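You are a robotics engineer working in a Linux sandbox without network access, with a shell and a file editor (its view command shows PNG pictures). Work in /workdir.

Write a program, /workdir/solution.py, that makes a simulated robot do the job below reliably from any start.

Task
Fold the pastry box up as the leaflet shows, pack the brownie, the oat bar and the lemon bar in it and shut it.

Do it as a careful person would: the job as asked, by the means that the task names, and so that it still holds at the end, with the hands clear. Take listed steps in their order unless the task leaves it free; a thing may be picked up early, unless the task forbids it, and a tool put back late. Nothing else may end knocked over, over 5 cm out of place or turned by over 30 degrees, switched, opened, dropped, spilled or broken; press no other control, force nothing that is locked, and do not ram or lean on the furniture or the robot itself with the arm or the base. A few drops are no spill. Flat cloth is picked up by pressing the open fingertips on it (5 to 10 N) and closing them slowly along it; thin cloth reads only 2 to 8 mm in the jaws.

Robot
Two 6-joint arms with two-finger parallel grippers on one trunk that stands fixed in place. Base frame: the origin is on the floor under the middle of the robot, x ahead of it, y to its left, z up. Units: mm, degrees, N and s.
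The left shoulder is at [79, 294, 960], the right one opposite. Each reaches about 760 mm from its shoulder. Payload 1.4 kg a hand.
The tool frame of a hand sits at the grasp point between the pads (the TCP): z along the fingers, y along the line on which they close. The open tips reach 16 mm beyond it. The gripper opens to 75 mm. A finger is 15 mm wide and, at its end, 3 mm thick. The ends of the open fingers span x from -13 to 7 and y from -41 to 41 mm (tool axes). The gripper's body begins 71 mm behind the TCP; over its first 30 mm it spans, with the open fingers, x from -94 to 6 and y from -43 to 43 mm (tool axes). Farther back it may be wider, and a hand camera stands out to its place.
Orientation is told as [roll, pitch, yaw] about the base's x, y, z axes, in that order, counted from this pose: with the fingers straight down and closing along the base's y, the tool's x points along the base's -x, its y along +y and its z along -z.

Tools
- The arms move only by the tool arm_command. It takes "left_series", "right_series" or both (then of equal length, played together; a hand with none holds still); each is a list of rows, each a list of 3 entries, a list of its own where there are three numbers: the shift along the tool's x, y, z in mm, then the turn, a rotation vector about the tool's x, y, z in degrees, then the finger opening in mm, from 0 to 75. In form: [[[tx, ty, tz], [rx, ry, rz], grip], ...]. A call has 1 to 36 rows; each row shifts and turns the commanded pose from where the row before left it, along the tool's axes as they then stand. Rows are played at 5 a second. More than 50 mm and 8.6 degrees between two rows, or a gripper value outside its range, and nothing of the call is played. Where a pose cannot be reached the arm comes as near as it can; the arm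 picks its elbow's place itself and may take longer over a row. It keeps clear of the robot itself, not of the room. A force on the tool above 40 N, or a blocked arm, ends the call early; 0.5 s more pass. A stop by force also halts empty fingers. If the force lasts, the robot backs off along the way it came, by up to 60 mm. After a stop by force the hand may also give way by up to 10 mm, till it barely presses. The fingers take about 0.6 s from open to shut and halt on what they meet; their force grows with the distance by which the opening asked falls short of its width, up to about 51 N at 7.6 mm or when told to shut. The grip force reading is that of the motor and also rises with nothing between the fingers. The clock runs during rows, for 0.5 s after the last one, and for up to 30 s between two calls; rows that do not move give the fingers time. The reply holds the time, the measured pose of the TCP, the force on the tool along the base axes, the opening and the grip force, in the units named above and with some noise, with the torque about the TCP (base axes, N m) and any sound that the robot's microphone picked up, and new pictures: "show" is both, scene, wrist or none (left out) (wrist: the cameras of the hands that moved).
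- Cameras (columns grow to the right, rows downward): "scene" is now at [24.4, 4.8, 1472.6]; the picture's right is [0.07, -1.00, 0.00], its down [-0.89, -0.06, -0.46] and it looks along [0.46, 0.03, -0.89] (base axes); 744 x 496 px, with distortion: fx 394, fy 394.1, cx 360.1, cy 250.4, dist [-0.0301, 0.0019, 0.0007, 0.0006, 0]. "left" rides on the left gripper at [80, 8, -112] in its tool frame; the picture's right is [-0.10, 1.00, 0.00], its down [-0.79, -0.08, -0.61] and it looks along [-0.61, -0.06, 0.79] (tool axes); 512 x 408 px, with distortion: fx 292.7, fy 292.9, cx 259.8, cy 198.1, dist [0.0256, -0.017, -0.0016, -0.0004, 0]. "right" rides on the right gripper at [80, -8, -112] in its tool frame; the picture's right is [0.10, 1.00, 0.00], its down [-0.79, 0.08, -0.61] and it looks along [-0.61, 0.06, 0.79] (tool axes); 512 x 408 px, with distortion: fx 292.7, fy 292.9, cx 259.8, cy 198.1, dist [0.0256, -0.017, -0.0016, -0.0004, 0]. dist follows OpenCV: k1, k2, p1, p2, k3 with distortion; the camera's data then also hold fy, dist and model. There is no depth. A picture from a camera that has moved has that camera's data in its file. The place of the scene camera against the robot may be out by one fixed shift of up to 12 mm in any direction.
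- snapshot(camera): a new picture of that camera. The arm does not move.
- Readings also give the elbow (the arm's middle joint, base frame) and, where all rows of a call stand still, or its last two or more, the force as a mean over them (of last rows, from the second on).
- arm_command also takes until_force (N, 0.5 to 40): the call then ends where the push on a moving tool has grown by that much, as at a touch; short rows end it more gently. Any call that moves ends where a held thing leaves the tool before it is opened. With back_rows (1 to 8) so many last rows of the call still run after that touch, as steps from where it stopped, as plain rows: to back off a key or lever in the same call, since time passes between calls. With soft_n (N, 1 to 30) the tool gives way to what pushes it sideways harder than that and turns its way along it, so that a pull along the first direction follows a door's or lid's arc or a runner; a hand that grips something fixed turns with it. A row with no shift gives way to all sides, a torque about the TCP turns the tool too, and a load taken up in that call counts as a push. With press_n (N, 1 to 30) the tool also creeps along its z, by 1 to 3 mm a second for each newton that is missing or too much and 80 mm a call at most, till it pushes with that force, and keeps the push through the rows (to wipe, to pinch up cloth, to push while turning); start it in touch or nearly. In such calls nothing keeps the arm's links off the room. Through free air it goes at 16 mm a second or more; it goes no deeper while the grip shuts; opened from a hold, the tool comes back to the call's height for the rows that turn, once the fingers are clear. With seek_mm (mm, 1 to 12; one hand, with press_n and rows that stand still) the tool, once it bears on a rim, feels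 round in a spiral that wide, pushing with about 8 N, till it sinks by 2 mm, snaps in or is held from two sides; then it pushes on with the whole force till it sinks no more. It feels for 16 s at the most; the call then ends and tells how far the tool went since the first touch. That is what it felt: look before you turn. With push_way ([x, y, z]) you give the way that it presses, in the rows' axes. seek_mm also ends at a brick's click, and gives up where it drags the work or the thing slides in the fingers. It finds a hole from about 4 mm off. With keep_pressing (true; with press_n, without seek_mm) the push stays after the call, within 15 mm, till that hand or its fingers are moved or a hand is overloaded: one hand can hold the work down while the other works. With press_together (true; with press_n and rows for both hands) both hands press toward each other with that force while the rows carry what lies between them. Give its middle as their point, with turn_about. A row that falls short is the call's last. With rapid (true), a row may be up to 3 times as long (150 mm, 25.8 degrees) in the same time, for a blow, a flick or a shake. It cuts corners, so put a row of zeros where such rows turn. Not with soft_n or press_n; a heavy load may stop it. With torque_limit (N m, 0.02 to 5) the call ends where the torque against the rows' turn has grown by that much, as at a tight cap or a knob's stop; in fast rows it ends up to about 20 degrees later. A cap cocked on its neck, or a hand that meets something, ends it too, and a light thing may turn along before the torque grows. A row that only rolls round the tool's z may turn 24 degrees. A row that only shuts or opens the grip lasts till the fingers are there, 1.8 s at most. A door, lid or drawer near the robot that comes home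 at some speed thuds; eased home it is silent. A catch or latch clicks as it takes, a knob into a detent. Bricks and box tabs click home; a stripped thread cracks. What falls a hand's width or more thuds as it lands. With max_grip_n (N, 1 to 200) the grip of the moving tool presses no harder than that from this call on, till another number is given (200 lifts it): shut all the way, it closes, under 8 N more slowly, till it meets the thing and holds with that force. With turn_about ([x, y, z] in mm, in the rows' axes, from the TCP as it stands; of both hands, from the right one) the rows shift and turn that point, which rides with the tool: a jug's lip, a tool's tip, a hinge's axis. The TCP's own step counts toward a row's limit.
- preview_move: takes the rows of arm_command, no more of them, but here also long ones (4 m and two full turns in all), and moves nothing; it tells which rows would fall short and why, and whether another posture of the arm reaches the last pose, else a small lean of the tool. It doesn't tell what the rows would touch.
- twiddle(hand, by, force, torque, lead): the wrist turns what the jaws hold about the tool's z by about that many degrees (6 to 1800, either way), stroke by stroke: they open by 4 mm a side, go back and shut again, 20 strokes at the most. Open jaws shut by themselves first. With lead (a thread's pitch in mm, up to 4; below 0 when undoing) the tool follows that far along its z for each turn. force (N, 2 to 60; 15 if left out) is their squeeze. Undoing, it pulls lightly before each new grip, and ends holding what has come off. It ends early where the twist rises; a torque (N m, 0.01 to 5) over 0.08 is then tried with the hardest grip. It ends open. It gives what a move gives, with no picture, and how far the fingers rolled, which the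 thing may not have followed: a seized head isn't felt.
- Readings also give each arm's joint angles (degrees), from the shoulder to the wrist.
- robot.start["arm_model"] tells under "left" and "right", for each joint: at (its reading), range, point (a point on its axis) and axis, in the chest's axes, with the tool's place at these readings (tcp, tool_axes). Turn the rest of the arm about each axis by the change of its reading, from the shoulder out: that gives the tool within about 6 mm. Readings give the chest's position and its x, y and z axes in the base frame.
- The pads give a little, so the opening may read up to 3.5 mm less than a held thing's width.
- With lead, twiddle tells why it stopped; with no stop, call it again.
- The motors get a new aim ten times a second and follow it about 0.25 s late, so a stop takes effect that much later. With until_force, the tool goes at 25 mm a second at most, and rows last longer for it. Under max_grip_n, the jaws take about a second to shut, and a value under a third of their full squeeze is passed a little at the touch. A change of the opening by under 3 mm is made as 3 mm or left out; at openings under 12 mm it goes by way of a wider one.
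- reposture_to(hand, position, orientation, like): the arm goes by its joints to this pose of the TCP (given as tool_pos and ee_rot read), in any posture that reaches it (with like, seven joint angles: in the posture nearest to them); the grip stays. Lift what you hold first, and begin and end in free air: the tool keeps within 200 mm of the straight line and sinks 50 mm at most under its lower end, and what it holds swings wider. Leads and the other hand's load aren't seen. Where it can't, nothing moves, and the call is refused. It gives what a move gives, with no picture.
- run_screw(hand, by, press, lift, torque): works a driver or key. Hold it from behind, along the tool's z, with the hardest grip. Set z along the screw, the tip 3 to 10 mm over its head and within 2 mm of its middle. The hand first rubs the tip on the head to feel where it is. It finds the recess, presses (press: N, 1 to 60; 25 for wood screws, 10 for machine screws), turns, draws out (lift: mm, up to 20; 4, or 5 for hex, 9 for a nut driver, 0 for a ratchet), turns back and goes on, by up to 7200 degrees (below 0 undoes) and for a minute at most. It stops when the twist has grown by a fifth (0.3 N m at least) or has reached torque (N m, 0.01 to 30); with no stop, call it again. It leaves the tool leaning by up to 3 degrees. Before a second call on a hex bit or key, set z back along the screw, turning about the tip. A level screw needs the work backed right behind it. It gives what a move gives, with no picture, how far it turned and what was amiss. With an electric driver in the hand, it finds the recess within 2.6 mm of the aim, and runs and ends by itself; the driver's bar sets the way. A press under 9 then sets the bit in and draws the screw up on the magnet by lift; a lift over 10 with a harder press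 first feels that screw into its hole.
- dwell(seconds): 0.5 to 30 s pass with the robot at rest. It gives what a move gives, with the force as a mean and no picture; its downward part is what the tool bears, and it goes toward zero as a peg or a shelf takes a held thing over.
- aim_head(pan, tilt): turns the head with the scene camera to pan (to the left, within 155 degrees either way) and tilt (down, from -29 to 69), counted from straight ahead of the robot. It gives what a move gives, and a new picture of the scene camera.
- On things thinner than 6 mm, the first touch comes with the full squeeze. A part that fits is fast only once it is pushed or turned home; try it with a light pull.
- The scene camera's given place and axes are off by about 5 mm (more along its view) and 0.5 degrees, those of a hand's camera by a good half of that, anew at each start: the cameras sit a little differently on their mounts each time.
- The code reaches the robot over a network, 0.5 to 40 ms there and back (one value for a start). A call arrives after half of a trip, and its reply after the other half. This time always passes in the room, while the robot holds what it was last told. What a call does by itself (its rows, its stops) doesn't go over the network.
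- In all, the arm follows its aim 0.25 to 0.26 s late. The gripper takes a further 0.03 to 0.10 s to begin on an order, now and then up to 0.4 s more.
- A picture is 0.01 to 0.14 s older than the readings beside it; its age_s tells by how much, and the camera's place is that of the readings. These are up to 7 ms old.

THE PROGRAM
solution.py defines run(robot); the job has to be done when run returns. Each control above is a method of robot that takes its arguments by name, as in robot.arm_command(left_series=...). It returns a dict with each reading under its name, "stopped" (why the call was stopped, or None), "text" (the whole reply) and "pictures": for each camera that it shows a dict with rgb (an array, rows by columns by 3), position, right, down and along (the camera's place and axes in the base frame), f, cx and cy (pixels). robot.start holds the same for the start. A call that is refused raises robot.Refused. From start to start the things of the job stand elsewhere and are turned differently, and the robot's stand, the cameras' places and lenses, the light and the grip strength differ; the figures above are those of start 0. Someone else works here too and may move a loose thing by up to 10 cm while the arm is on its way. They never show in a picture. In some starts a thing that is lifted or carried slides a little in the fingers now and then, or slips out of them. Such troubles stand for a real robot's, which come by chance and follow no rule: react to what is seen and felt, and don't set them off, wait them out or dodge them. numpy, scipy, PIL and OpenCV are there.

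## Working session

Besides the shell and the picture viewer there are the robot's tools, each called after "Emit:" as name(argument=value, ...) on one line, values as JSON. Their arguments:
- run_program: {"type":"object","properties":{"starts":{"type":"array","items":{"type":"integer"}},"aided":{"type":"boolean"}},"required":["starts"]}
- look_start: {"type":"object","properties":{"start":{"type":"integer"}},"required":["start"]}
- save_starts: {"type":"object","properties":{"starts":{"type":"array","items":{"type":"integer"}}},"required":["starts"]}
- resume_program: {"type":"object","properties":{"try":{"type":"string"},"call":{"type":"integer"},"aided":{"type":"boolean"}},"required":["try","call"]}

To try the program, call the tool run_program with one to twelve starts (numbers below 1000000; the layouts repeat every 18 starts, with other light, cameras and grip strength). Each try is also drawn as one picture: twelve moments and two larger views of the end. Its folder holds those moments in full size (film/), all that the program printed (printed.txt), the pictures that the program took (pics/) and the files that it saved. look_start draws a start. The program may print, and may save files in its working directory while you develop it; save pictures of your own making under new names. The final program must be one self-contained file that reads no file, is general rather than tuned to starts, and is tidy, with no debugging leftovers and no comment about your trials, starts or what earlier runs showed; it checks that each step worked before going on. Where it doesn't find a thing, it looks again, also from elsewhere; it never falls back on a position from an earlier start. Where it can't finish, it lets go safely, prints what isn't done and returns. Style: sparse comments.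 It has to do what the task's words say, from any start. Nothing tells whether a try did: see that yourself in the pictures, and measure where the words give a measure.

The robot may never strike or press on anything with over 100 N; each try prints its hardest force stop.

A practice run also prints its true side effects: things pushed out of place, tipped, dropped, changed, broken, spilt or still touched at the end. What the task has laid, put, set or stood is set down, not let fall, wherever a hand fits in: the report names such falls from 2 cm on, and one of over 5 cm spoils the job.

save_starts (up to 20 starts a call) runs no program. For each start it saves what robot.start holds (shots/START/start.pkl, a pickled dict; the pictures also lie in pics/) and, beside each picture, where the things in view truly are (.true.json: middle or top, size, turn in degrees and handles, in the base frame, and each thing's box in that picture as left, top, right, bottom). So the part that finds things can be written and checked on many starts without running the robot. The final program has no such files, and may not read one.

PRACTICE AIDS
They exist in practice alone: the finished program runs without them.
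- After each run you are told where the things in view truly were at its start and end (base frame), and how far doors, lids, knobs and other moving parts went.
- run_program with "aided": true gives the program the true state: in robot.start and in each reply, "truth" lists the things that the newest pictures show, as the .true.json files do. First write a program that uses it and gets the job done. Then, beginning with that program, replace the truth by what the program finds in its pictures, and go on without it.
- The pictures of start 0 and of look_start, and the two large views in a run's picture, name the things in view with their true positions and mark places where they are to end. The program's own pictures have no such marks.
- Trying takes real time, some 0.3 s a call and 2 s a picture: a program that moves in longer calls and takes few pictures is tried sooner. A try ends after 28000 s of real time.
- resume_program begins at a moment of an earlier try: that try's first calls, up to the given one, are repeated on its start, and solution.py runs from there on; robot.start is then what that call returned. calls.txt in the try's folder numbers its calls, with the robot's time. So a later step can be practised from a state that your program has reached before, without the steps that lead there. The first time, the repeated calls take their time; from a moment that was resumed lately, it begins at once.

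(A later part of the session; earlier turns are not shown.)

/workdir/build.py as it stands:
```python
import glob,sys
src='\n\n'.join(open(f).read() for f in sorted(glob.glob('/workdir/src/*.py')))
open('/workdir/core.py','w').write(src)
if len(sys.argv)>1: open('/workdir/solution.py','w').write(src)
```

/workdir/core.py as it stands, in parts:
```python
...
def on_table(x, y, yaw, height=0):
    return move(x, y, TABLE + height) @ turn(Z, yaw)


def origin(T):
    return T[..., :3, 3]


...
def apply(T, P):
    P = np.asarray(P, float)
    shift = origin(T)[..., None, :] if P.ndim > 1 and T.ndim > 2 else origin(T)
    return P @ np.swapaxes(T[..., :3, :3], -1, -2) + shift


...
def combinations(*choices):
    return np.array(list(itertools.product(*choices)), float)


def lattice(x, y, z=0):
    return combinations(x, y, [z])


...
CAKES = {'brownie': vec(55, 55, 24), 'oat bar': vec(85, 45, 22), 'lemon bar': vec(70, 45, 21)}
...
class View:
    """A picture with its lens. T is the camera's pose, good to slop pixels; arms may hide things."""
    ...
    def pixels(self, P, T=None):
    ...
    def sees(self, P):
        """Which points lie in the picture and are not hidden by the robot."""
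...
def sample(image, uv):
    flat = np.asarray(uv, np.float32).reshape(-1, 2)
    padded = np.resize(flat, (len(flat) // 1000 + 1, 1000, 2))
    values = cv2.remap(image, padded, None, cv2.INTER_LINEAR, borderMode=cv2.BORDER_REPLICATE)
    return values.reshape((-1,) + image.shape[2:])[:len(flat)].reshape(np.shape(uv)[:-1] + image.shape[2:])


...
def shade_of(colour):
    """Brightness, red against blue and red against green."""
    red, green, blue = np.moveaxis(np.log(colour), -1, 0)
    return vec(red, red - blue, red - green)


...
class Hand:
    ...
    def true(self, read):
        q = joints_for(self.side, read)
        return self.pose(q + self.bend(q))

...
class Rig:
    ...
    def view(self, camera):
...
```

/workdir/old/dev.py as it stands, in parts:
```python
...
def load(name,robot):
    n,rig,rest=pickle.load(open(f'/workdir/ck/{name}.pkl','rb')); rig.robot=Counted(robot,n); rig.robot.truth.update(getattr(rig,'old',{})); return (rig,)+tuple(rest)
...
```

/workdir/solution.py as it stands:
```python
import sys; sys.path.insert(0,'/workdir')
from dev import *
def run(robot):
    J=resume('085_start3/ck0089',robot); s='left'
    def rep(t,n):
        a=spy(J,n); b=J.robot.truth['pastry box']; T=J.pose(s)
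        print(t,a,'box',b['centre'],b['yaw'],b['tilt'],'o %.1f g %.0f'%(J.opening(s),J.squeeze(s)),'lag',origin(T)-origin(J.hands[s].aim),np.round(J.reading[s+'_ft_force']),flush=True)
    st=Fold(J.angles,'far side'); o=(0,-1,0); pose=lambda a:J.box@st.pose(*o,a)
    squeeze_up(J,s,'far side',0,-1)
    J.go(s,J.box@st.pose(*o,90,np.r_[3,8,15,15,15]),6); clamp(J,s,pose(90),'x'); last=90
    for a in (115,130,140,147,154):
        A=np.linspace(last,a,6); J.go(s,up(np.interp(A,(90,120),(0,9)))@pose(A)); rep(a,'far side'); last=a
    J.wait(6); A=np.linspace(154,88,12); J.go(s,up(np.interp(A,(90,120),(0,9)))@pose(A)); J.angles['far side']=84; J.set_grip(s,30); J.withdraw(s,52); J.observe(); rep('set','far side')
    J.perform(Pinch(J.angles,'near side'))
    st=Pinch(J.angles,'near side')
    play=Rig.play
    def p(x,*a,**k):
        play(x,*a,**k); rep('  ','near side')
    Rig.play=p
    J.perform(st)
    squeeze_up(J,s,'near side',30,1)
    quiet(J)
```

```bash
cd /workdir; ls shots shots/3 shots/3/pics; python3 - <<'E'
import json,glob
d=json.load(open(glob.glob('shots/3/pics/*scene.true.json')[0]))
for t in d['things']: print(t)
E
ls runs | tail -12
```

```text
shots:
0
1
10
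100
101
102
103
104
105
106
107
108
109
11
110
111
112
113
114
115
116
117
12
13
14
15
16
17
2
3
4
5
6
7
8
9

shots/3:
pics
start.pkl

shots/3/pics:
000_left.json
000_left.png
000_left.true.json
000_right.json
000_right.png
000_right.true.json
000_scene.json
000_scene.png
000_scene.true.json
{'name': 'pastry box', 'centre': [392.0, 137.0, 741.0], 'size': [183.0, 193.0, 3.0], 'yaw': 23.0, 'tilt': 0, 'foot_top_z': [740.0, 743.0], 'box': [268, 221, 359, 304]}
{'name': 'brownie', 'centre': [585.0, 1.0, 752.0], 'size': [55.0, 55.0, 24.0], 'yaw': 2.0, 'tilt': 0, 'foot_top_z': [740.0, 764.0], 'box': [357, 190, 376, 210]}
{'name': 'pastry box inside', 'top': [392.0, 138.0, 743.0], 'size': [156.0, 156.0], 'yaw': 23.0}
{'name': 'oat bar', 'centre': [650.0, 108.0, 751.0], 'size': [85.0, 45.0, 22.0], 'yaw': 114.0, 'tilt': 0, 'foot_top_z': [740.0, 762.0], 'box': [316, 171, 348, 193]}
{'name': 'lemon bar', 'centre': [565.0, -116.0, 750.0], 'size': [70.0, 45.0, 21.0], 'yaw': 11.0, 'tilt': 0, 'foot_top_z': [740.0, 761.0]}
{'name': 'pastry box back wall', 'centre': [344.0, 251.0, 741.0], 'moves': 'turns', 'axis': [0.92, 0.39, 0.0], 'pivot': [355.0, 226.0, 741.0], 'now': -0.0, 'shut_open': [90.0, 0.0], 'box': [248, 242, 284, 311]}
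{'name': 'pastry box left back ear', 'centre': [235.0, 203.0, 741.0], 'handles': [[236.0, 229.0, 741.0]], 'moves': 'turns', 'axis': [0.92, 0.39, 0.0], 'pivot': [246.0, 176.0, 741.0], 'now': 0.0, 'shut_open': [90.0, 0.0], 'box': [262, 303, 291, 328]}
{'name': 'pastry box left side', 'centre': [282.0, 90.0, 741.0], 'moves': 'turns', 'axis': [-0.39, 0.92, 0.0], 'pivot': [308.0, 101.0, 741.0], 'now': 0.0, 'shut_open': [90.0, 0.0], 'box': [286, 279, 365, 324]}
{'name': 'pastry box left front ear', 'centre': [330.0, -23.0, 741.0], 'handles': [[349.0, -39.0, 741.0]], 'moves': 'turns', 'axis': [-0.92, -0.39, 0.0], 'pivot': [318.0, 4.0, 741.0], 'now': -0.0, 'shut_open': [90.0, 0.0], 'box': [358, 273, 386, 297]}
{'name': 'pastry box right back ear', 'centre': [455.0, 296.0, 741.0], 'handles': [[442.0, 315.0, 741.0]], 'moves': 'turns', 'axis': [0.92, 0.39, 0.0], 'pivot': [467.0, 269.0, 741.0], 'now': 0.0, 'shut_open': [90.0, 0.0], 'box': [244, 226, 269, 247]}
{'name': 'pastry box lid', 'centre': [298.0, 361.0, 741.0], 'moves': 'turns', 'axis': [0.92, 0.39, 0.0], 'pivot': [334.0, 276.0, 741.0], 'now': 0.0, 'shut_open': [90.0, 0.0], 'box': [178, 249, 261, 332]}
{'name': 'pastry box right side', 'centre': [502.0, 183.0, 741.0], 'moves': 'turns', 'axis': [0.39, -0.92, 0.0], 'pivot': [477.0, 172.0, 741.0], 'now': 0.0, 'shut_open': [90.0, 0.0], 'box': [265, 206, 335, 241]}
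{'name': 'pastry box left lid wing', 'centre': [196.0, 322.0, 741.0], 'handles': [[176.0, 327.0, 741.0]], 'moves': 'turns', 'axis': [-0.39, 0.92, 0.0], 'pivot': [218.0, 327.0, 741.0], 'now': 0.0, 'shut_open': [90.0, 0.0], 'box': [194, 309, 260, 334]}
{'name': 'pastry box right lid wing', 'centre': [397.0, 406.0, 741.0], 'handles': [[408.0, 425.0, 741.0]], 'moves': 'turns', 'axis': [0.39, -0.92, 0.0], 'pivot': [378.0, 395.0, 741.0], 'now': 0.0, 'shut_open': [90.0, 0.0], 'box': [180, 242, 245, 269]}
{'name': 'pastry box front wall', 'centre': [440.0, 22.0, 741.0], 'moves': 'turns', 'axis': [-0.92, -0.39, 0.0], 'pivot': [430.0, 47.0, 741.0], 'now': -0.0, 'shut_open': [90.0, 0.0], 'box': [337, 215, 380, 279]}
{'name': 'pastry box wall top', 'centre': [452.0, -7.0, 741.0], 'moves': 'turns', 'axis': [-0.92, -0.39, 0.0], 'pivot': [451.0, -3.0, 741.0], 'now': -0.0, 'shut_open': [90.0, 0.0], 'box': [356, 216, 380, 271]}
077_start15
077_start2
078_start15
079_start15
080_start15
081_start15
082_start15
083_start15
084_start15
085_start0
085_start3
086_start3
```

```bash
cd /workdir; python3 build.py; cat > cs.py <<'E'
from dev import *
import glob,json
np.set_printoptions(precision=2)
rows={n:[] for n in CAKES}
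def table_shade(view, centre):
    ring = centre + lattice(range(-120, 121, 8), range(-120, 121, 8))
    shades = shade_of(sample(view.colour, view.pixels(ring[view.sees(ring)])))
    shades = shades[shades[:, 0] > np.median(shades[:, 0]) - 0.7]
    return np.median(shades[shades[:, 1] <= np.percentile(shades[:, 1], 35)], 0)
for s in list(range(18))+list(range(100,118)):
    r=pickle.load(open(f'shots/{s}/start.pkl','rb'))
    for cam in ('scene','left','right'):
        v=View(r['pictures'][cam])
        for t in json.load(open(f'shots/{s}/pics/000_{cam}.true.json'))['things']:
            if t['name'] in CAKES and 'box' in t:
                l,tp,rr,b=t['box']; n=t['name']
                if min(l,tp)<3 or rr>v.rgb.shape[1]-4 or b>v.rgb.shape[0]-4: continue
                c=np.array(t['centre']); T=on_table(*c[:2],t['yaw'])
                P=apply(T,lattice((-.2,0,.2),(-.2,0,.2),1)*CAKES[n]); uv=v.pixels(P)
                corners=v.pixels(apply(T,combinations((-.5,.5),(-.5,.5),(0,1))*CAKES[n]))
                lo,hi=corners.min(0),corners.max(0)
                if abs((hi-lo)-(rr-l,b-tp)).max()>0.15*(hi-lo).max(): continue
                uv+=(np.array([l+rr,tp+b])/2-(lo+hi)/2)
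                g=table_shade(v,origin(T)); sh=np.median(shade_of(sample(v.colour,uv)),0)
                rows[n].append((s,cam,g,sh-g,np.median(sample(v.colour,uv),0)))
for n in CAKES:
    print(n,len(rows[n]))
    for r in rows[n]: print('  ',r[0],r[1],'grey',r[2],'d',r[3],r[4].round())
E
python3 cs.py
```

```text
brownie 68
   0 scene grey [4.56 0.2  0.09] d [-0.61  0.37  0.25] [52. 37. 30.]
   1 scene grey [4.68 0.2  0.11] d [-0.48  0.26  0.19] [66. 49. 41.]
   1 left grey [4.48 0.23 0.13] d [-0.48  0.35  0.24] [55. 38. 31.]
   1 right grey [4.7  0.25 0.13] d [-0.46  0.26  0.19] [69. 49. 42.]
   2 right grey [4.6  0.23 0.1 ] d [-0.53  0.33  0.25] [59. 41. 33.]
   3 scene grey [4.   0.22 0.1 ] d [0.26 0.28 0.2 ] [70. 51. 42.]
   3 right grey [4.73 0.25 0.1 ] d [-0.52  0.29  0.22] [68. 50. 40.]
   4 left grey [4.45 0.25 0.13] d [-0.47  0.35  0.25] [54. 38. 30.]
   4 right grey [4.74 0.21 0.13] d [-0.46  0.27  0.2 ] [73. 52. 45.]
   5 scene grey [4.6  0.24 0.14] d [-0.55  0.35  0.23] [57. 40. 32.]
   5 left grey [4.45 0.25 0.12] d [-0.61  0.36  0.25] [46. 32. 25.]
   5 right grey [4.07 0.06 0.05] d [0.37 0.4  0.23] [85. 66. 55.]
   6 scene grey [4.47 0.24 0.13] d [-0.58  0.4   0.25] [49. 33. 26.]
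   7 scene grey [4.64 0.24 0.11] d [-0.55  0.32  0.22] [59. 43. 34.]
   7 right grey [4.82 0.23 0.14] d [-0.52  0.27  0.2 ] [74. 53. 46.]
   9 right grey [4.78 0.14 0.09] d [-0.54  0.35  0.24] [70. 50. 42.]
   10 scene grey [4.56 0.23 0.12] d [-0.47  0.3   0.21] [59. 43. 36.]
   10 right grey [4.55 0.22 0.11] d [-0.4   0.26  0.2 ] [64. 47. 40.]
   11 scene grey [4.91 0.48 0.25] d [-0.54  0.36  0.23] [79. 48. 34.]
   11 left grey [4.93 0.21 0.1 ] d [-0.58  0.33  0.22] [77. 57. 45.]
   11 right grey [4.   0.1  0.07] d [0.48 0.3  0.2 ] [88. 67. 59.]
   12 scene grey [4.53 0.21 0.13] d [-0.6   0.42  0.28] [51. 35. 28.]
   12 left grey [4.49 0.21 0.12] d [-0.6   0.4   0.27] [49. 33. 27.]
   13 scene grey [4.75 0.2  0.14] d [-0.61  0.33  0.23] [63. 43. 37.]
   14 scene grey [4.54 0.21 0.12] d [-0.36  0.29  0.2 ] [65. 47. 40.]
   14 left grey [4.64 0.24 0.12] d [-0.6   0.29  0.21] [57. 41. 34.]
   14 right grey [4.71 0.3  0.17] d [-0.56  0.31  0.21] [63. 44. 35.]
   15 scene grey [4.46 0.2  0.09] d [-0.55  0.31  0.21] [49. 36. 29.]
   15 right grey [4.36 0.13 0.05] d [-0.42  0.24  0.16] [51. 42. 36.]
   16 scene grey [4.61 0.2  0.09] d [-0.43  0.23  0.16] [66. 52. 44.]
   16 left grey [4.49 0.18 0.08] d [-0.52  0.31  0.21] [53. 41. 33.]
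   17 scene grey [4.27 0.22 0.12] d [-0.47  0.35  0.25] [45. 31. 25.]
   17 left grey [4.22 0.16 0.07] d [-0.57  0.44  0.27] [38. 27. 21.]
   100 scene grey [4.53 0.22 0.11] d [-0.54  0.33  0.23] [54. 39. 32.]
   100 left grey [4.64 0.24 0.12] d [-0.58  0.42  0.27] [58. 39. 31.]
   100 right grey [4.91 0.19 0.09] d [-0.32  0.17  0.13] [98. 78. 68.]
   101 scene grey [4.69 0.25 0.13] d [-0.53  0.32  0.22] [65. 45. 36.]
   101 right grey [4.01 0.19 0.1 ] d [0.26 0.34 0.23] [72. 52. 42.]
   102 scene grey [4.56 0.23 0.13] d [-0.61  0.42  0.28] [52. 35. 28.]
   103 scene grey [4.53 0.14 0.08] d [-0.62  0.35  0.23] [50. 36. 31.]
   103 left grey [4.54 0.2  0.1 ] d [-0.57  0.34  0.23] [53. 38. 31.]
   103 right grey [4.54 0.17 0.08] d [-0.55  0.34  0.22] [54. 40. 33.]
   104 scene grey [4.9  0.39 0.21] d [-0.52  0.32  0.22] [80. 52. 40.]
   104 left grey [4.74 0.25 0.11] d [-0.59  0.37  0.26] [64. 45. 34.]
   104 right grey [4.96 0.23 0.1 ] d [-0.47  0.24  0.18] [90. 67. 55.]
   105 right grey [4.71 0.22 0.11] d [-0.6   0.34  0.24] [61. 44. 34.]
   106 scene grey [ 4.47 -0.07 -0.06] d [-0.58  0.3   0.22] [49. 42. 40.]
   106 left grey [4.71 0.11 0.03] d [-0.58  0.33  0.23] [62. 48. 39.]
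   107 scene grey [4.31 0.2  0.1 ] d [-0.48  0.26  0.19] [46. 35. 29.]
   107 left grey [4.18 0.21 0.11] d [-0.35  0.35  0.25] [46. 32. 26.]
   107 right grey [4.45 0.28 0.14] d [-0.53  0.25  0.17] [50. 36. 29.]
   108 scene grey [4.61 0.22 0.12] d [-0.58  0.37  0.26] [56. 38. 30.]
   108 right grey [4.65 0.2  0.11] d [-0.52  0.34  0.24] [62. 45. 37.]
   109 scene grey [4.43 0.21 0.1 ] d [-0.5   0.34  0.23] [51. 36. 29.]
   109 right grey [4.58 0.24 0.11] d [-0.4   0.29  0.21] [65. 47. 38.]
   110 right grey [4.91 0.25 0.12] d [-0.57  0.35  0.25] [77. 53. 42.]
   111 scene grey [4.61 0.16 0.07] d [-0.51  0.31  0.23] [60. 44. 37.]
   111 right grey [4.68 0.25 0.14] d [-0.55  0.35  0.26] [62. 43. 35.]
   112 scene grey [4.56 0.22 0.11] d [-0.52  0.32  0.22] [57. 40. 32.]
   112 left grey [4.64 0.18 0.09] d [-0.57  0.34  0.23] [58. 44. 35.]
   112 right grey [3.98 0.09 0.06] d [0.14 0.38 0.24] [62. 45. 38.]
   113 scene grey [4.42 0.01 0.01] d [-0.55  0.35  0.23] [48. 38. 35.]
   113 right grey [3.45 0.01 0.03] d [0.63 0.36 0.21] [59. 47. 41.]
   114 scene grey [4.3  0.3  0.17] d [-0.48  0.27  0.21] [46. 32. 26.]
   115 scene grey [4.49 0.18 0.08] d [-0.42  0.27  0.2 ] [59. 44. 37.]
   115 right grey [4.51 0.21 0.13] d [-0.5   0.25  0.18] [55. 42. 36.]
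   117 left grey [4.16 0.21 0.12] d [-0.23  0.38  0.26] [51. 34. 27.]
   117 right grey [4.51 0.14 0.07] d [-0.5   0.31  0.23] [55. 42. 36.]
oat bar 59
   0 scene grey [4.55 0.2  0.09] d [0.47 1.13 0.41] [152.  93.  39.]
   0 left grey [4.46 0.15 0.05] d [0.49 1.17 0.41] [141.  89.  38.]
   1 scene grey [4.52 0.21 0.12] d [0.53 1.07 0.39] [157.  95.  44.]
   1 right grey [4.63 0.26 0.13] d [0.42 1.02 0.39] [156.  91.  42.]
   2 scene grey [3.96 0.2  0.1 ] d [1.02 1.05 0.4 ] [146.  86.  41.]
   2 left grey [4.23 0.15 0.05] d [0.71 1.16 0.42] [140.  88.  38.]
   2 right grey [4.6  0.24 0.1 ] d [0.5  1.08 0.39] [165. 101.  44.]
   3 scene grey [4.78 0.23 0.11] d [0.42 1.07 0.37] [181. 112.  50.]
   3 left grey [4.82 0.17 0.09] d [0.4  1.07 0.37] [185. 117.  54.]
   4 scene grey [4.93 0.12 0.06] d [0.43 1.01 0.37] [212. 138.  69.]
   5 scene grey [4.66 0.24 0.14] d [0.45 1.07 0.39] [166.  98.  44.]
   6 right grey [4.49 0.12 0.05] d [0.52 1.16 0.4 ] [151.  95.  43.]
   7 scene grey [4.56 0.23 0.11] d [0.31 1.1  0.4 ] [130.  78.  34.]
   7 right grey [4.73 0.22 0.13] d [0.29 0.98 0.38] [150.  91.  45.]
   8 left grey [4.43 0.13 0.05] d [0.52 1.19 0.43] [141.  87.  38.]
   8 right grey [4.43 0.18 0.09] d [0.5  1.17 0.42] [139.  84.  36.]
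   9 scene grey [4.73 0.16 0.09] d [0.45 1.07 0.38] [177. 110.  53.]
   10 scene grey [4.59 0.23 0.12] d [0.47 1.19 0.41] [158.  92.  38.]
   10 right grey [4.56 0.22 0.11] d [0.54 1.18 0.4 ] [164.  98.  40.]
   11 scene grey [4.84 0.48 0.25] d [0.5  1.1  0.37] [208. 111.  43.]
   12 scene grey [4.57 0.22 0.13] d [0.46 1.11 0.4 ] [153.  90.  40.]
   12 right grey [4.77 0.18 0.1 ] d [0.41 1.09 0.37] [177. 111.  50.]
   13 scene grey [4.76 0.2  0.14] d [0.44 1.08 0.38] [181. 109.  50.]
   15 scene grey [4.4  0.19 0.09] d [0.48 1.08 0.4 ] [132.  81.  37.]
   15 left grey [4.49 0.17 0.08] d [0.52 1.04 0.39] [150.  94.  44.]
   15 right grey [4.38 0.13 0.04] d [0.47 0.96 0.37] [128.  83.  42.]
   16 scene grey [4.61 0.2  0.1 ] d [0.44 1.18 0.41] [156.  93.  39.]
   17 right grey [4.59 0.25 0.12] d [0.49 1.14 0.4 ] [160.  95.  41.]
   100 scene grey [4.51 0.23 0.11] d [0.49 1.19 0.41] [149.  89.  36.]
   101 scene grey [4.72 0.25 0.14] d [0.46 1.12 0.39] [178. 104.  45.]
   102 scene grey [4.6  0.23 0.14] d [0.43 1.12 0.41] [154.  89.  40.]
   103 scene grey [4.55 0.14 0.08] d [0.51 1.12 0.4 ] [158.  98.  44.]
   103 right grey [4.61 0.17 0.08] d [0.49 1.1  0.39] [165. 103.  46.]
   104 scene grey [4.83 0.4  0.22] d [0.5  1.15 0.38] [205. 113.  44.]
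   104 right grey [4.91 0.24 0.1 ] d [0.47 1.08 0.36] [217. 137.  58.]
   105 scene grey [4.44 0.2  0.09] d [0.35 0.77 0.32] [120.  80.  43.]
   105 left grey [4.53 0.2  0.09] d [0.52 1.05 0.39] [156.  96.  44.]
   106 left grey [4.66 0.11 0.03] d [0.42 1.13 0.39] [161. 105.  46.]
   106 right grey [4.87 0.1  0.06] d [0.37 1.11 0.39] [188. 120.  54.]
   107 scene grey [4.53 0.22 0.11] d [0.53 1.09 0.38] [159.  95.  44.]
   107 right grey [4.54 0.29 0.14] d [0.57 1.1  0.4 ] [165.  97.  41.]
   108 scene grey [4.59 0.22 0.12] d [-0.06  0.49  0.23] [93. 66. 51.]
   108 right grey [4.64 0.2  0.11] d [0.49 1.12 0.4 ] [170. 102.  45.]
   109 scene grey [4.32 0.21 0.1 ] d [0.32 0.96 0.38] [103.  67.  32.]
   109 left grey [4.34 0.19 0.09] d [0.51 1.09 0.4 ] [128.  80.  37.]
   109 right grey [4.49 0.24 0.11] d [0.49 1.05 0.39] [145.  88.  41.]
   110 left grey [4.65 0.24 0.13] d [0.44 1.14 0.39] [162.  96.  41.]
   110 right grey [4.91 0.25 0.12] d [0.39 1.04 0.37] [202. 124.  56.]
   111 scene grey [4.62 0.16 0.08] d [0.43 1.08 0.4 ] [155.  96.  46.]
   111 left grey [4.68 0.21 0.11] d [0.38 1.14 0.4 ] [157.  95.  39.]
   112 scene grey [4.57 0.22 0.12] d [0.45 1.12 0.39] [151.  91.  40.]
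   113 scene grey [4.47 0.02 0.01] d [0.49 1.1  0.4 ] [143.  94.  47.]
   114 right grey [4.41 0.27 0.16] d [0.54 1.15 0.41] [141.  79.  34.]
   115 scene grey [4.49 0.18 0.08] d [0.48 1.08 0.4 ] [144.  89.  41.]
   115 right grey [4.48 0.21 0.13] d [0.48 1.01 0.4 ] [143.  85.  43.]
   116 scene grey [4.46 0.27 0.14] d [-0.05  0.6   0.27] [82. 60. 44.]
   116 left grey [4.52 0.32 0.17] d [0.55 1.16 0.4 ] [159.  89.  36.]
   116 right grey [4.55 0.3  0.16] d [0.55 1.11 0.4 ] [165.  94.  40.]
   117 scene grey [4.54 0.29 0.15] d [0.47 1.12 0.4 ] [149.  86.  36.]
lemon bar 63
   0 scene grey [4.56 0.2  0.09] d [0.63 0.52 0.1 ] [181. 149.  87.]
   0 left grey [4.46 0.15 0.05] d [0.7  0.54 0.11] [174. 149.  88.]
   1 scene grey [4.71 0.2  0.12] d [0.68 0.49 0.1 ] [219. 177. 111.]
   1 left grey [4.47 0.23 0.13] d [0.76 0.52 0.1 ] [187. 148.  87.]
   1 right grey [4.77 0.26 0.13] d [0.65 0.47 0.09] [226. 180. 109.]
   2 scene grey [4.53 0.27 0.11] d [0.76 0.55 0.11] [200. 161.  89.]
   2 left grey [4.47 0.17 0.06] d [0.67 0.56 0.11] [171. 143.  82.]
   3 left grey [4.72 0.17 0.09] d [0.7  0.56 0.11] [225. 186. 109.]
   3 right grey [4.73 0.24 0.1 ] d [0.67 0.52 0.1 ] [221. 182. 102.]
   4 scene grey [4.9  0.12 0.07] d [0.64 0.48 0.06] [255. 225. 140.]
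   4 left grey [4.6  0.25 0.14] d [0.68 0.48 0.1 ] [198. 156.  93.]
   5 scene grey [4.6  0.23 0.14] d [0.71 0.54 0.1 ] [203. 160.  95.]
   6 right grey [4.51 0.11 0.05] d [0.72 0.53 0.12] [188. 159. 100.]
   7 scene grey [4.65 0.24 0.11] d [0.7  0.56 0.11] [211. 170.  94.]
   8 scene grey [4.54 0.17 0.09] d [0.66 0.54 0.1 ] [182. 151.  90.]
   8 left grey [4.47 0.13 0.06] d [0.7  0.56 0.11] [176. 150.  89.]
   9 scene grey [4.69 0.16 0.09] d [0.72 0.55 0.11] [224. 183. 111.]
   9 left grey [4.54 0.17 0.09] d [0.72 0.51 0.1 ] [192. 158.  97.]
   10 scene grey [4.65 0.23 0.12] d [0.68 0.56 0.11] [206. 165.  94.]
   11 scene grey [4.81 0.48 0.25] d [0.7  0.51 0.09] [247. 176.  91.]
   11 left grey [4.87 0.22 0.1 ] d [0.67 0.5  0.06] [254. 215. 124.]
   12 scene grey [4.48 0.22 0.14] d [0.73 0.55 0.1 ] [183. 144.  84.]
   13 scene grey [4.71 0.21 0.14] d [0.67 0.54 0.1 ] [217. 170. 103.]
   14 scene grey [4.76 0.21 0.12] d [0.66 0.51 0.09] [226. 183. 111.]
   14 left grey [4.73 0.23 0.12] d [0.65 0.55 0.1 ] [217. 173. 100.]
   14 right grey [4.73 0.29 0.17] d [0.68 0.53 0.09] [225. 172.  98.]
   15 scene grey [4.38 0.2  0.09] d [0.74 0.56 0.11] [167. 136.  78.]
   16 scene grey [4.6 0.2 0.1] d [0.71 0.55 0.11] [202. 164.  95.]
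   17 scene grey [4.48 0.24 0.12] d [0.69 0.54 0.1 ] [177. 141.  81.]
   17 right grey [4.64 0.25 0.12] d [0.68 0.51 0.1 ] [204. 163.  94.]
   100 scene grey [4.51 0.23 0.11] d [0.71 0.55 0.11] [186. 150.  85.]
   100 left grey [4.7  0.25 0.12] d [0.65 0.54 0.1 ] [211. 169.  95.]
   100 right grey [4.69 0.2  0.1 ] d [0.83 0.45 0.08] [250. 209. 131.]
   101 scene grey [4.73 0.25 0.14] d [0.68 0.53 0.1 ] [224. 177. 102.]
   101 left grey [4.65 0.2  0.1 ] d [0.69 0.59 0.11] [207. 168.  95.]
   102 scene grey [4.56 0.24 0.14] d [0.67 0.57 0.1 ] [188. 147.  83.]
   103 scene grey [4.51 0.14 0.08] d [0.2  0.47 0.1 ] [111.  92.  60.]
   103 right grey [4.58 0.17 0.08] d [0.71 0.51 0.11] [198. 165. 101.]
   104 scene grey [4.88 0.39 0.21] d [0.62 0.51 0.1 ] [246. 180.  99.]
   104 left grey [4.72 0.26 0.12] d [0.65 0.54 0.1 ] [215. 172.  96.]
   106 scene grey [ 4.45 -0.07 -0.06] d [0.72 0.53 0.11] [176. 167. 111.]
   106 right grey [4.88 0.1  0.06] d [0.61 0.49 0.08] [240. 209. 132.]
   107 scene grey [4.64 0.21 0.11] d [0.64 0.54 0.11] [196. 159.  93.]
   107 left grey [4.64 0.25 0.13] d [0.69 0.52 0.1 ] [208. 166.  97.]
   107 right grey [4.61 0.29 0.14] d [0.72 0.54 0.1 ] [207. 163.  90.]
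   108 scene grey [4.55 0.22 0.12] d [0.66 0.54 0.1 ] [184. 147.  85.]
   109 scene grey [4.49 0.22 0.1 ] d [0.78 0.52 0.11] [195. 160.  93.]
   109 right grey [4.7  0.24 0.11] d [0.71 0.45 0.09] [225. 184. 114.]
   110 scene grey [4.73 0.21 0.11] d [0.69 0.53 0.1 ] [227. 184. 111.]
   110 left grey [4.78 0.24 0.13] d [0.61 0.52 0.1 ] [218. 173. 100.]
   111 left grey [4.68 0.21 0.11] d [0.68 0.59 0.11] [212. 171.  97.]
   111 right grey [4.69 0.25 0.14] d [0.68 0.53 0.1 ] [213. 168.  98.]
   112 scene grey [4.54 0.22 0.12] d [0.69 0.52 0.1 ] [186. 150.  90.]
   112 left grey [4.64 0.18 0.09] d [0.69 0.52 0.1 ] [207. 171. 103.]
   113 scene grey [4.5  0.02 0.01] d [0.7  0.55 0.11] [181. 161. 104.]
   114 left grey [4.42 0.24 0.12] d [0.73 0.56 0.11] [173. 136.  77.]
   114 right grey [4.44 0.28 0.16] d [0.72 0.58 0.11] [175. 134.  75.]
   115 scene grey [4.63 0.18 0.09] d [0.7  0.57 0.11] [207. 170.  97.]
   115 right grey [4.65 0.22 0.13] d [0.63 0.61 0.11] [197. 154.  85.]
   116 scene grey [4.57 0.28 0.15] d [0.67 0.54 0.1 ] [188. 147.  83.]
   116 left grey [4.57 0.33 0.17] d [0.71 0.56 0.1 ] [196. 149.  80.]
   117 scene grey [4.51 0.29 0.15] d [0.73 0.54 0.1 ] [188. 146.  82.]
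   117 left grey [4.46 0.22 0.13] d [0.74 0.54 0.1 ] [181. 143.  83.]
```

```bash
cd /workdir; cat pr.sh; grep -n "cake\|close\|still\|gone\|TROUBLE\|carry\|gripped" runs/085_start3/printed.txt runs/085_start3/full.txt 2>/dev/null | cut -c1-220 | head -50; ls runs/085_start3 | tr '\n' ' '
```

```text
#!/bin/bash
# pr.sh run [from] [to]: compact log
awk -v a=${2:-0} -v b=${3:-99999} '{ if (match($0,/\[[0-9]+\]/)) n=substr($0,RSTART+1,RLENGTH-2)+0; if (n>=a && n<=b) print }' runs/$1*/full.txt | grep -v "cake \|clamped 2\.\|turned 2\.\|left the tool\|wall 8\.[6-8]" | sed -E 's/observe \([^)]*\)/obs/; s/ +/ /g' | cut -c1-170
runs/085_start3/printed.txt:1:[4] cake brownie (586.9 11.0 0 y0.5) 0.8 true [585.   1.] 2.0
runs/085_start3/printed.txt:2:[4] cake oat bar (655.2 119.1 0 y104.1) 0.8 true [650. 108.] 114.0
runs/085_start3/printed.txt:3:[4] cake lemon bar (560.4 -102.6 0 y11.7) 0.9 true [ 565. -116.] 11.0
runs/085_start3/printed.txt:4:[5] cake brownie (591.8 10.7 0 y0.1) 0.8 true [585.   1.] 2.0
runs/085_start3/printed.txt:5:[5] cake oat bar (657.8 118.6 0 y104.0) 0.8 true [650. 108.] 114.0
runs/085_start3/printed.txt:6:[5] cake lemon bar (564.4 -106.3 0 y10.9) 0.9 true [ 565. -116.] 11.0
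runs/085_start3/printed.txt:11:[43] cake brownie (570.9 -3.8 0 y0.0) 0.8 true [585.   1.] 2.0
runs/085_start3/printed.txt:12:[43] cake oat bar (640.1 105.4 0 y104.3) 0.8 true [650. 108.] 114.0
runs/085_start3/printed.txt:13:[43] cake lemon bar (551.5 -127.3 0 y18.5) 0.9 true [ 565. -116.] 11.0
runs/085_start3/printed.txt:47:[245] close brownie (573.0 -2.0 0 y15.0) [2.1 1.7 0. ] 0.7 true [585.   1.] 2.0
runs/085_start3/printed.txt:48:[245] carry brownie right (573.0 -2.0 0 y15.0) (558.6 -210.0 0 y-46.0) [0.5 0.  4.5] 33.0
runs/085_start3/printed.txt:49:[247] still brownie 9 0.7
runs/085_start3/printed.txt:50:[249] gripped 51.0 2.5
runs/085_start3/printed.txt:52:[256] close oat bar (648.1 108.1 0 y105.5) [8.1 2.7 0. ] 1.0 true [650. 108.] 114.0
runs/085_start3/printed.txt:53:[256] carry oat bar left (648.1 108.1 0 y105.5) (733.4 92.5 0 y164.0) [23.2 -1.6  5. ] 50.0
runs/085_start3/printed.txt:54:[258] still oat bar 9 0.2
runs/085_start3/printed.txt:55:[258] TROUBLE the oat bar has been moved
runs/085_start3/printed.txt:57:[259] cake oat bar (664.7 103.9 0 y41.6) 0.4 true [650. 108.] 114.0
runs/085_start3/printed.txt:58:[260] cake oat bar (660.2 104.0 0 y50.1) 0.4 true [650. 108.] 114.0
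runs/085_start3/printed.txt:59:[261] gone brownie
runs/085_start3/printed.txt:60:[261] cake brownie (561.8 -216.6 0 y45.0) 0.5 true [ 570. -204.] -49.0
runs/085_start3/printed.txt:61:[261] cake oat bar (657.7 99.9 0 y28.3) 0.4 true [650. 108.] 114.0
runs/085_start3/printed.txt:62:[262] cake brownie (579.6 -217.5 0 y-134.0) 0.4 true [ 570. -204.] -49.0
runs/085_start3/printed.txt:63:[262] cake oat bar (654.9 106.5 0 y-92.5) 0.5 true [650. 108.] 114.0
runs/085_start3/printed.txt:64:[263] TROUBLE cannot find the brownie
runs/085_start3/printed.txt:66:[264] cake brownie (573.5 -210.7 0 y-45.2) 0.4 true [ 570. -204.] -49.0
runs/085_start3/printed.txt:67:[264] cake oat bar (662.7 104.6 0 y45.1) 0.4 true [650. 108.] 114.0
runs/085_start3/printed.txt:68:[265] cake brownie (570.7 -215.5 0 y45.7) 0.4 true [ 570. -204.] -49.0
runs/085_start3/printed.txt:69:[265] cake oat bar (663.2 103.9 0 y43.2) 0.4 true [650. 108.] 114.0
runs/085_start3/printed.txt:70:[266] cake brownie (561.9 -216.2 0 y46.0) 0.5 true [ 570. -204.] -49.0
runs/085_start3/printed.txt:71:[266] cake oat bar (656.8 98.9 0 y26.8) 0.4 true [650. 108.] 114.0
runs/085_start3/printed.txt:72:[267] cake oat bar (654.9 106.5 0 y-92.5) 0.5 true [650. 108.] 114.0
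runs/085_start3/printed.txt:73:[268] TROUBLE cannot find the oat bar
runs/085_start3/printed.txt:75:[269] cake oat bar (657.2 104.4 0 y62.0) 0.4 true [650. 108.] 114.0
runs/085_start3/printed.txt:76:[270] cake oat bar (664.5 103.8 0 y40.9) 0.4 true [650. 108.] 114.0
runs/085_start3/printed.txt:77:[271] cake oat bar (662.3 99.1 0 y27.1) 0.4 true [650. 108.] 114.0
runs/085_start3/printed.txt:78:[272] cake oat bar (659.7 107.7 0 y106.4) 0.5 true [650. 108.] 114.0
runs/085_start3/printed.txt:79:[273] TROUBLE cannot find the oat bar
runs/085_start3/full.txt:1:[4] cake brownie (586.9 11.0 0 y0.5) 0.8 true [585.   1.] 2.0
runs/085_start3/full.txt:2:[4] cake oat bar (655.2 119.1 0 y104.1) 0.8 true [650. 108.] 114.0
runs/085_start3/full.txt:3:[4] cake lemon bar (560.4 -102.6 0 y11.7) 0.9 true [ 565. -116.] 11.0
runs/085_start3/full.txt:4:[5] cake brownie (591.8 10.7 0 y0.1) 0.8 true [585.   1.] 2.0
runs/085_start3/full.txt:5:[5] cake oat bar (657.8 118.6 0 y104.0) 0.8 true [650. 108.] 114.0
runs/085_start3/full.txt:6:[5] cake lemon bar (564.4 -106.3 0 y10.9) 0.9 true [ 565. -116.] 11.0
runs/085_start3/full.txt:11:[43] cake brownie (570.9 -3.8 0 y0.0) 0.8 true [585.   1.] 2.0
runs/085_start3/full.txt:12:[43] cake oat bar (640.1 105.4 0 y104.3) 0.8 true [650. 108.] 114.0
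runs/085_start3/full.txt:13:[43] cake lemon bar (551.5 -127.3 0 y18.5) 0.9 true [ 565. -116.] 11.0
runs/085_start3/full.txt:47:[245] close brownie (573.0 -2.0 0 y15.0) [2.1 1.7 0. ] 0.7 true [585.   1.] 2.0
runs/085_start3/full.txt:48:[245] carry brownie right (573.0 -2.0 0 y15.0) (558.6 -210.0 0 y-46.0) [0.5 0.  4.5] 33.0
runs/085_start3/full.txt:49:[247] still brownie 9 0.7
calls.txt ck0043.pkl ck0064.pkl ck0089.pkl ck0106.pkl ck0131.pkl ck0153.pkl ck0175.pkl ck0197.pkl ck0220.pkl ck0243.pkl ck0259.pkl ck0264.pkl ck0269.pkl close_0245.pkl close_0256.pkl film film.png full.txt log.pkl obs_0024.pkl obs_0042.pkl obs_0064.pkl obs_0089.pkl obs_0106.pkl obs_0131.pkl obs_0153.pkl obs_0175.pkl obs_0197.pkl obs_0220.pkl obs_0243.pkl obs_0259.pkl obs_0264.pkl obs_0269.pkl pics printed.txt solution.py still_0247.pkl still_0258.pkl 
```

```bash
cd /workdir; cat > e1.py <<'E'
from dev import *
np.set_printoptions(precision=2)
ims=[]
for f in ('close_0245','still_0247','close_0256','still_0258'):
    d=pickle.load(open(f'runs/085_start3/{f}.pkl','rb')); v=unpack_view(d['view']); im=v.rgb[...,::-1].copy()
    T=d.get('found',d['near']); n=d['name']
    for u in v.pixels(apply(T,combinations((-.5,.5),(-.5,.5),(0,1))*CAKES[n])): cv2.circle(im,tuple(np.round(u).astype(int)),2,(0,255,0),-1)
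    ims.append(im)
d=pickle.load(open('runs/085_start3/obs_0264.pkl','rb')); v=unpack_view(d['views'][0])
top=np.vstack([np.hstack(ims[:2]),np.hstack(ims[2:])])
cv2.imwrite('v/a.png',top); cv2.imwrite('v/b.png',cv2.resize(v.rgb[...,::-1],None,fx=1.6,fy=1.6,interpolation=cv2.INTER_CUBIC))
n,D,tr=pickle.load(open('runs/085_start3/ck0264.pkl','rb')); print(D['grey'])
for nm,c in (('oat bar',(645,105,762)),('brownie',(562,-207,764))):
    P=np.array(c)+lattice((-8,0,8),(-8,0,8)); print(nm,np.median(shade_of(sample(v.colour,v.pixels(P))),0)-D['grey'])
E
python3 e1.py
```

```text
[4.76 0.25 0.11]
oat bar [0.14 0.78 0.31]
brownie [-0.97  0.28  0.2 ]
```

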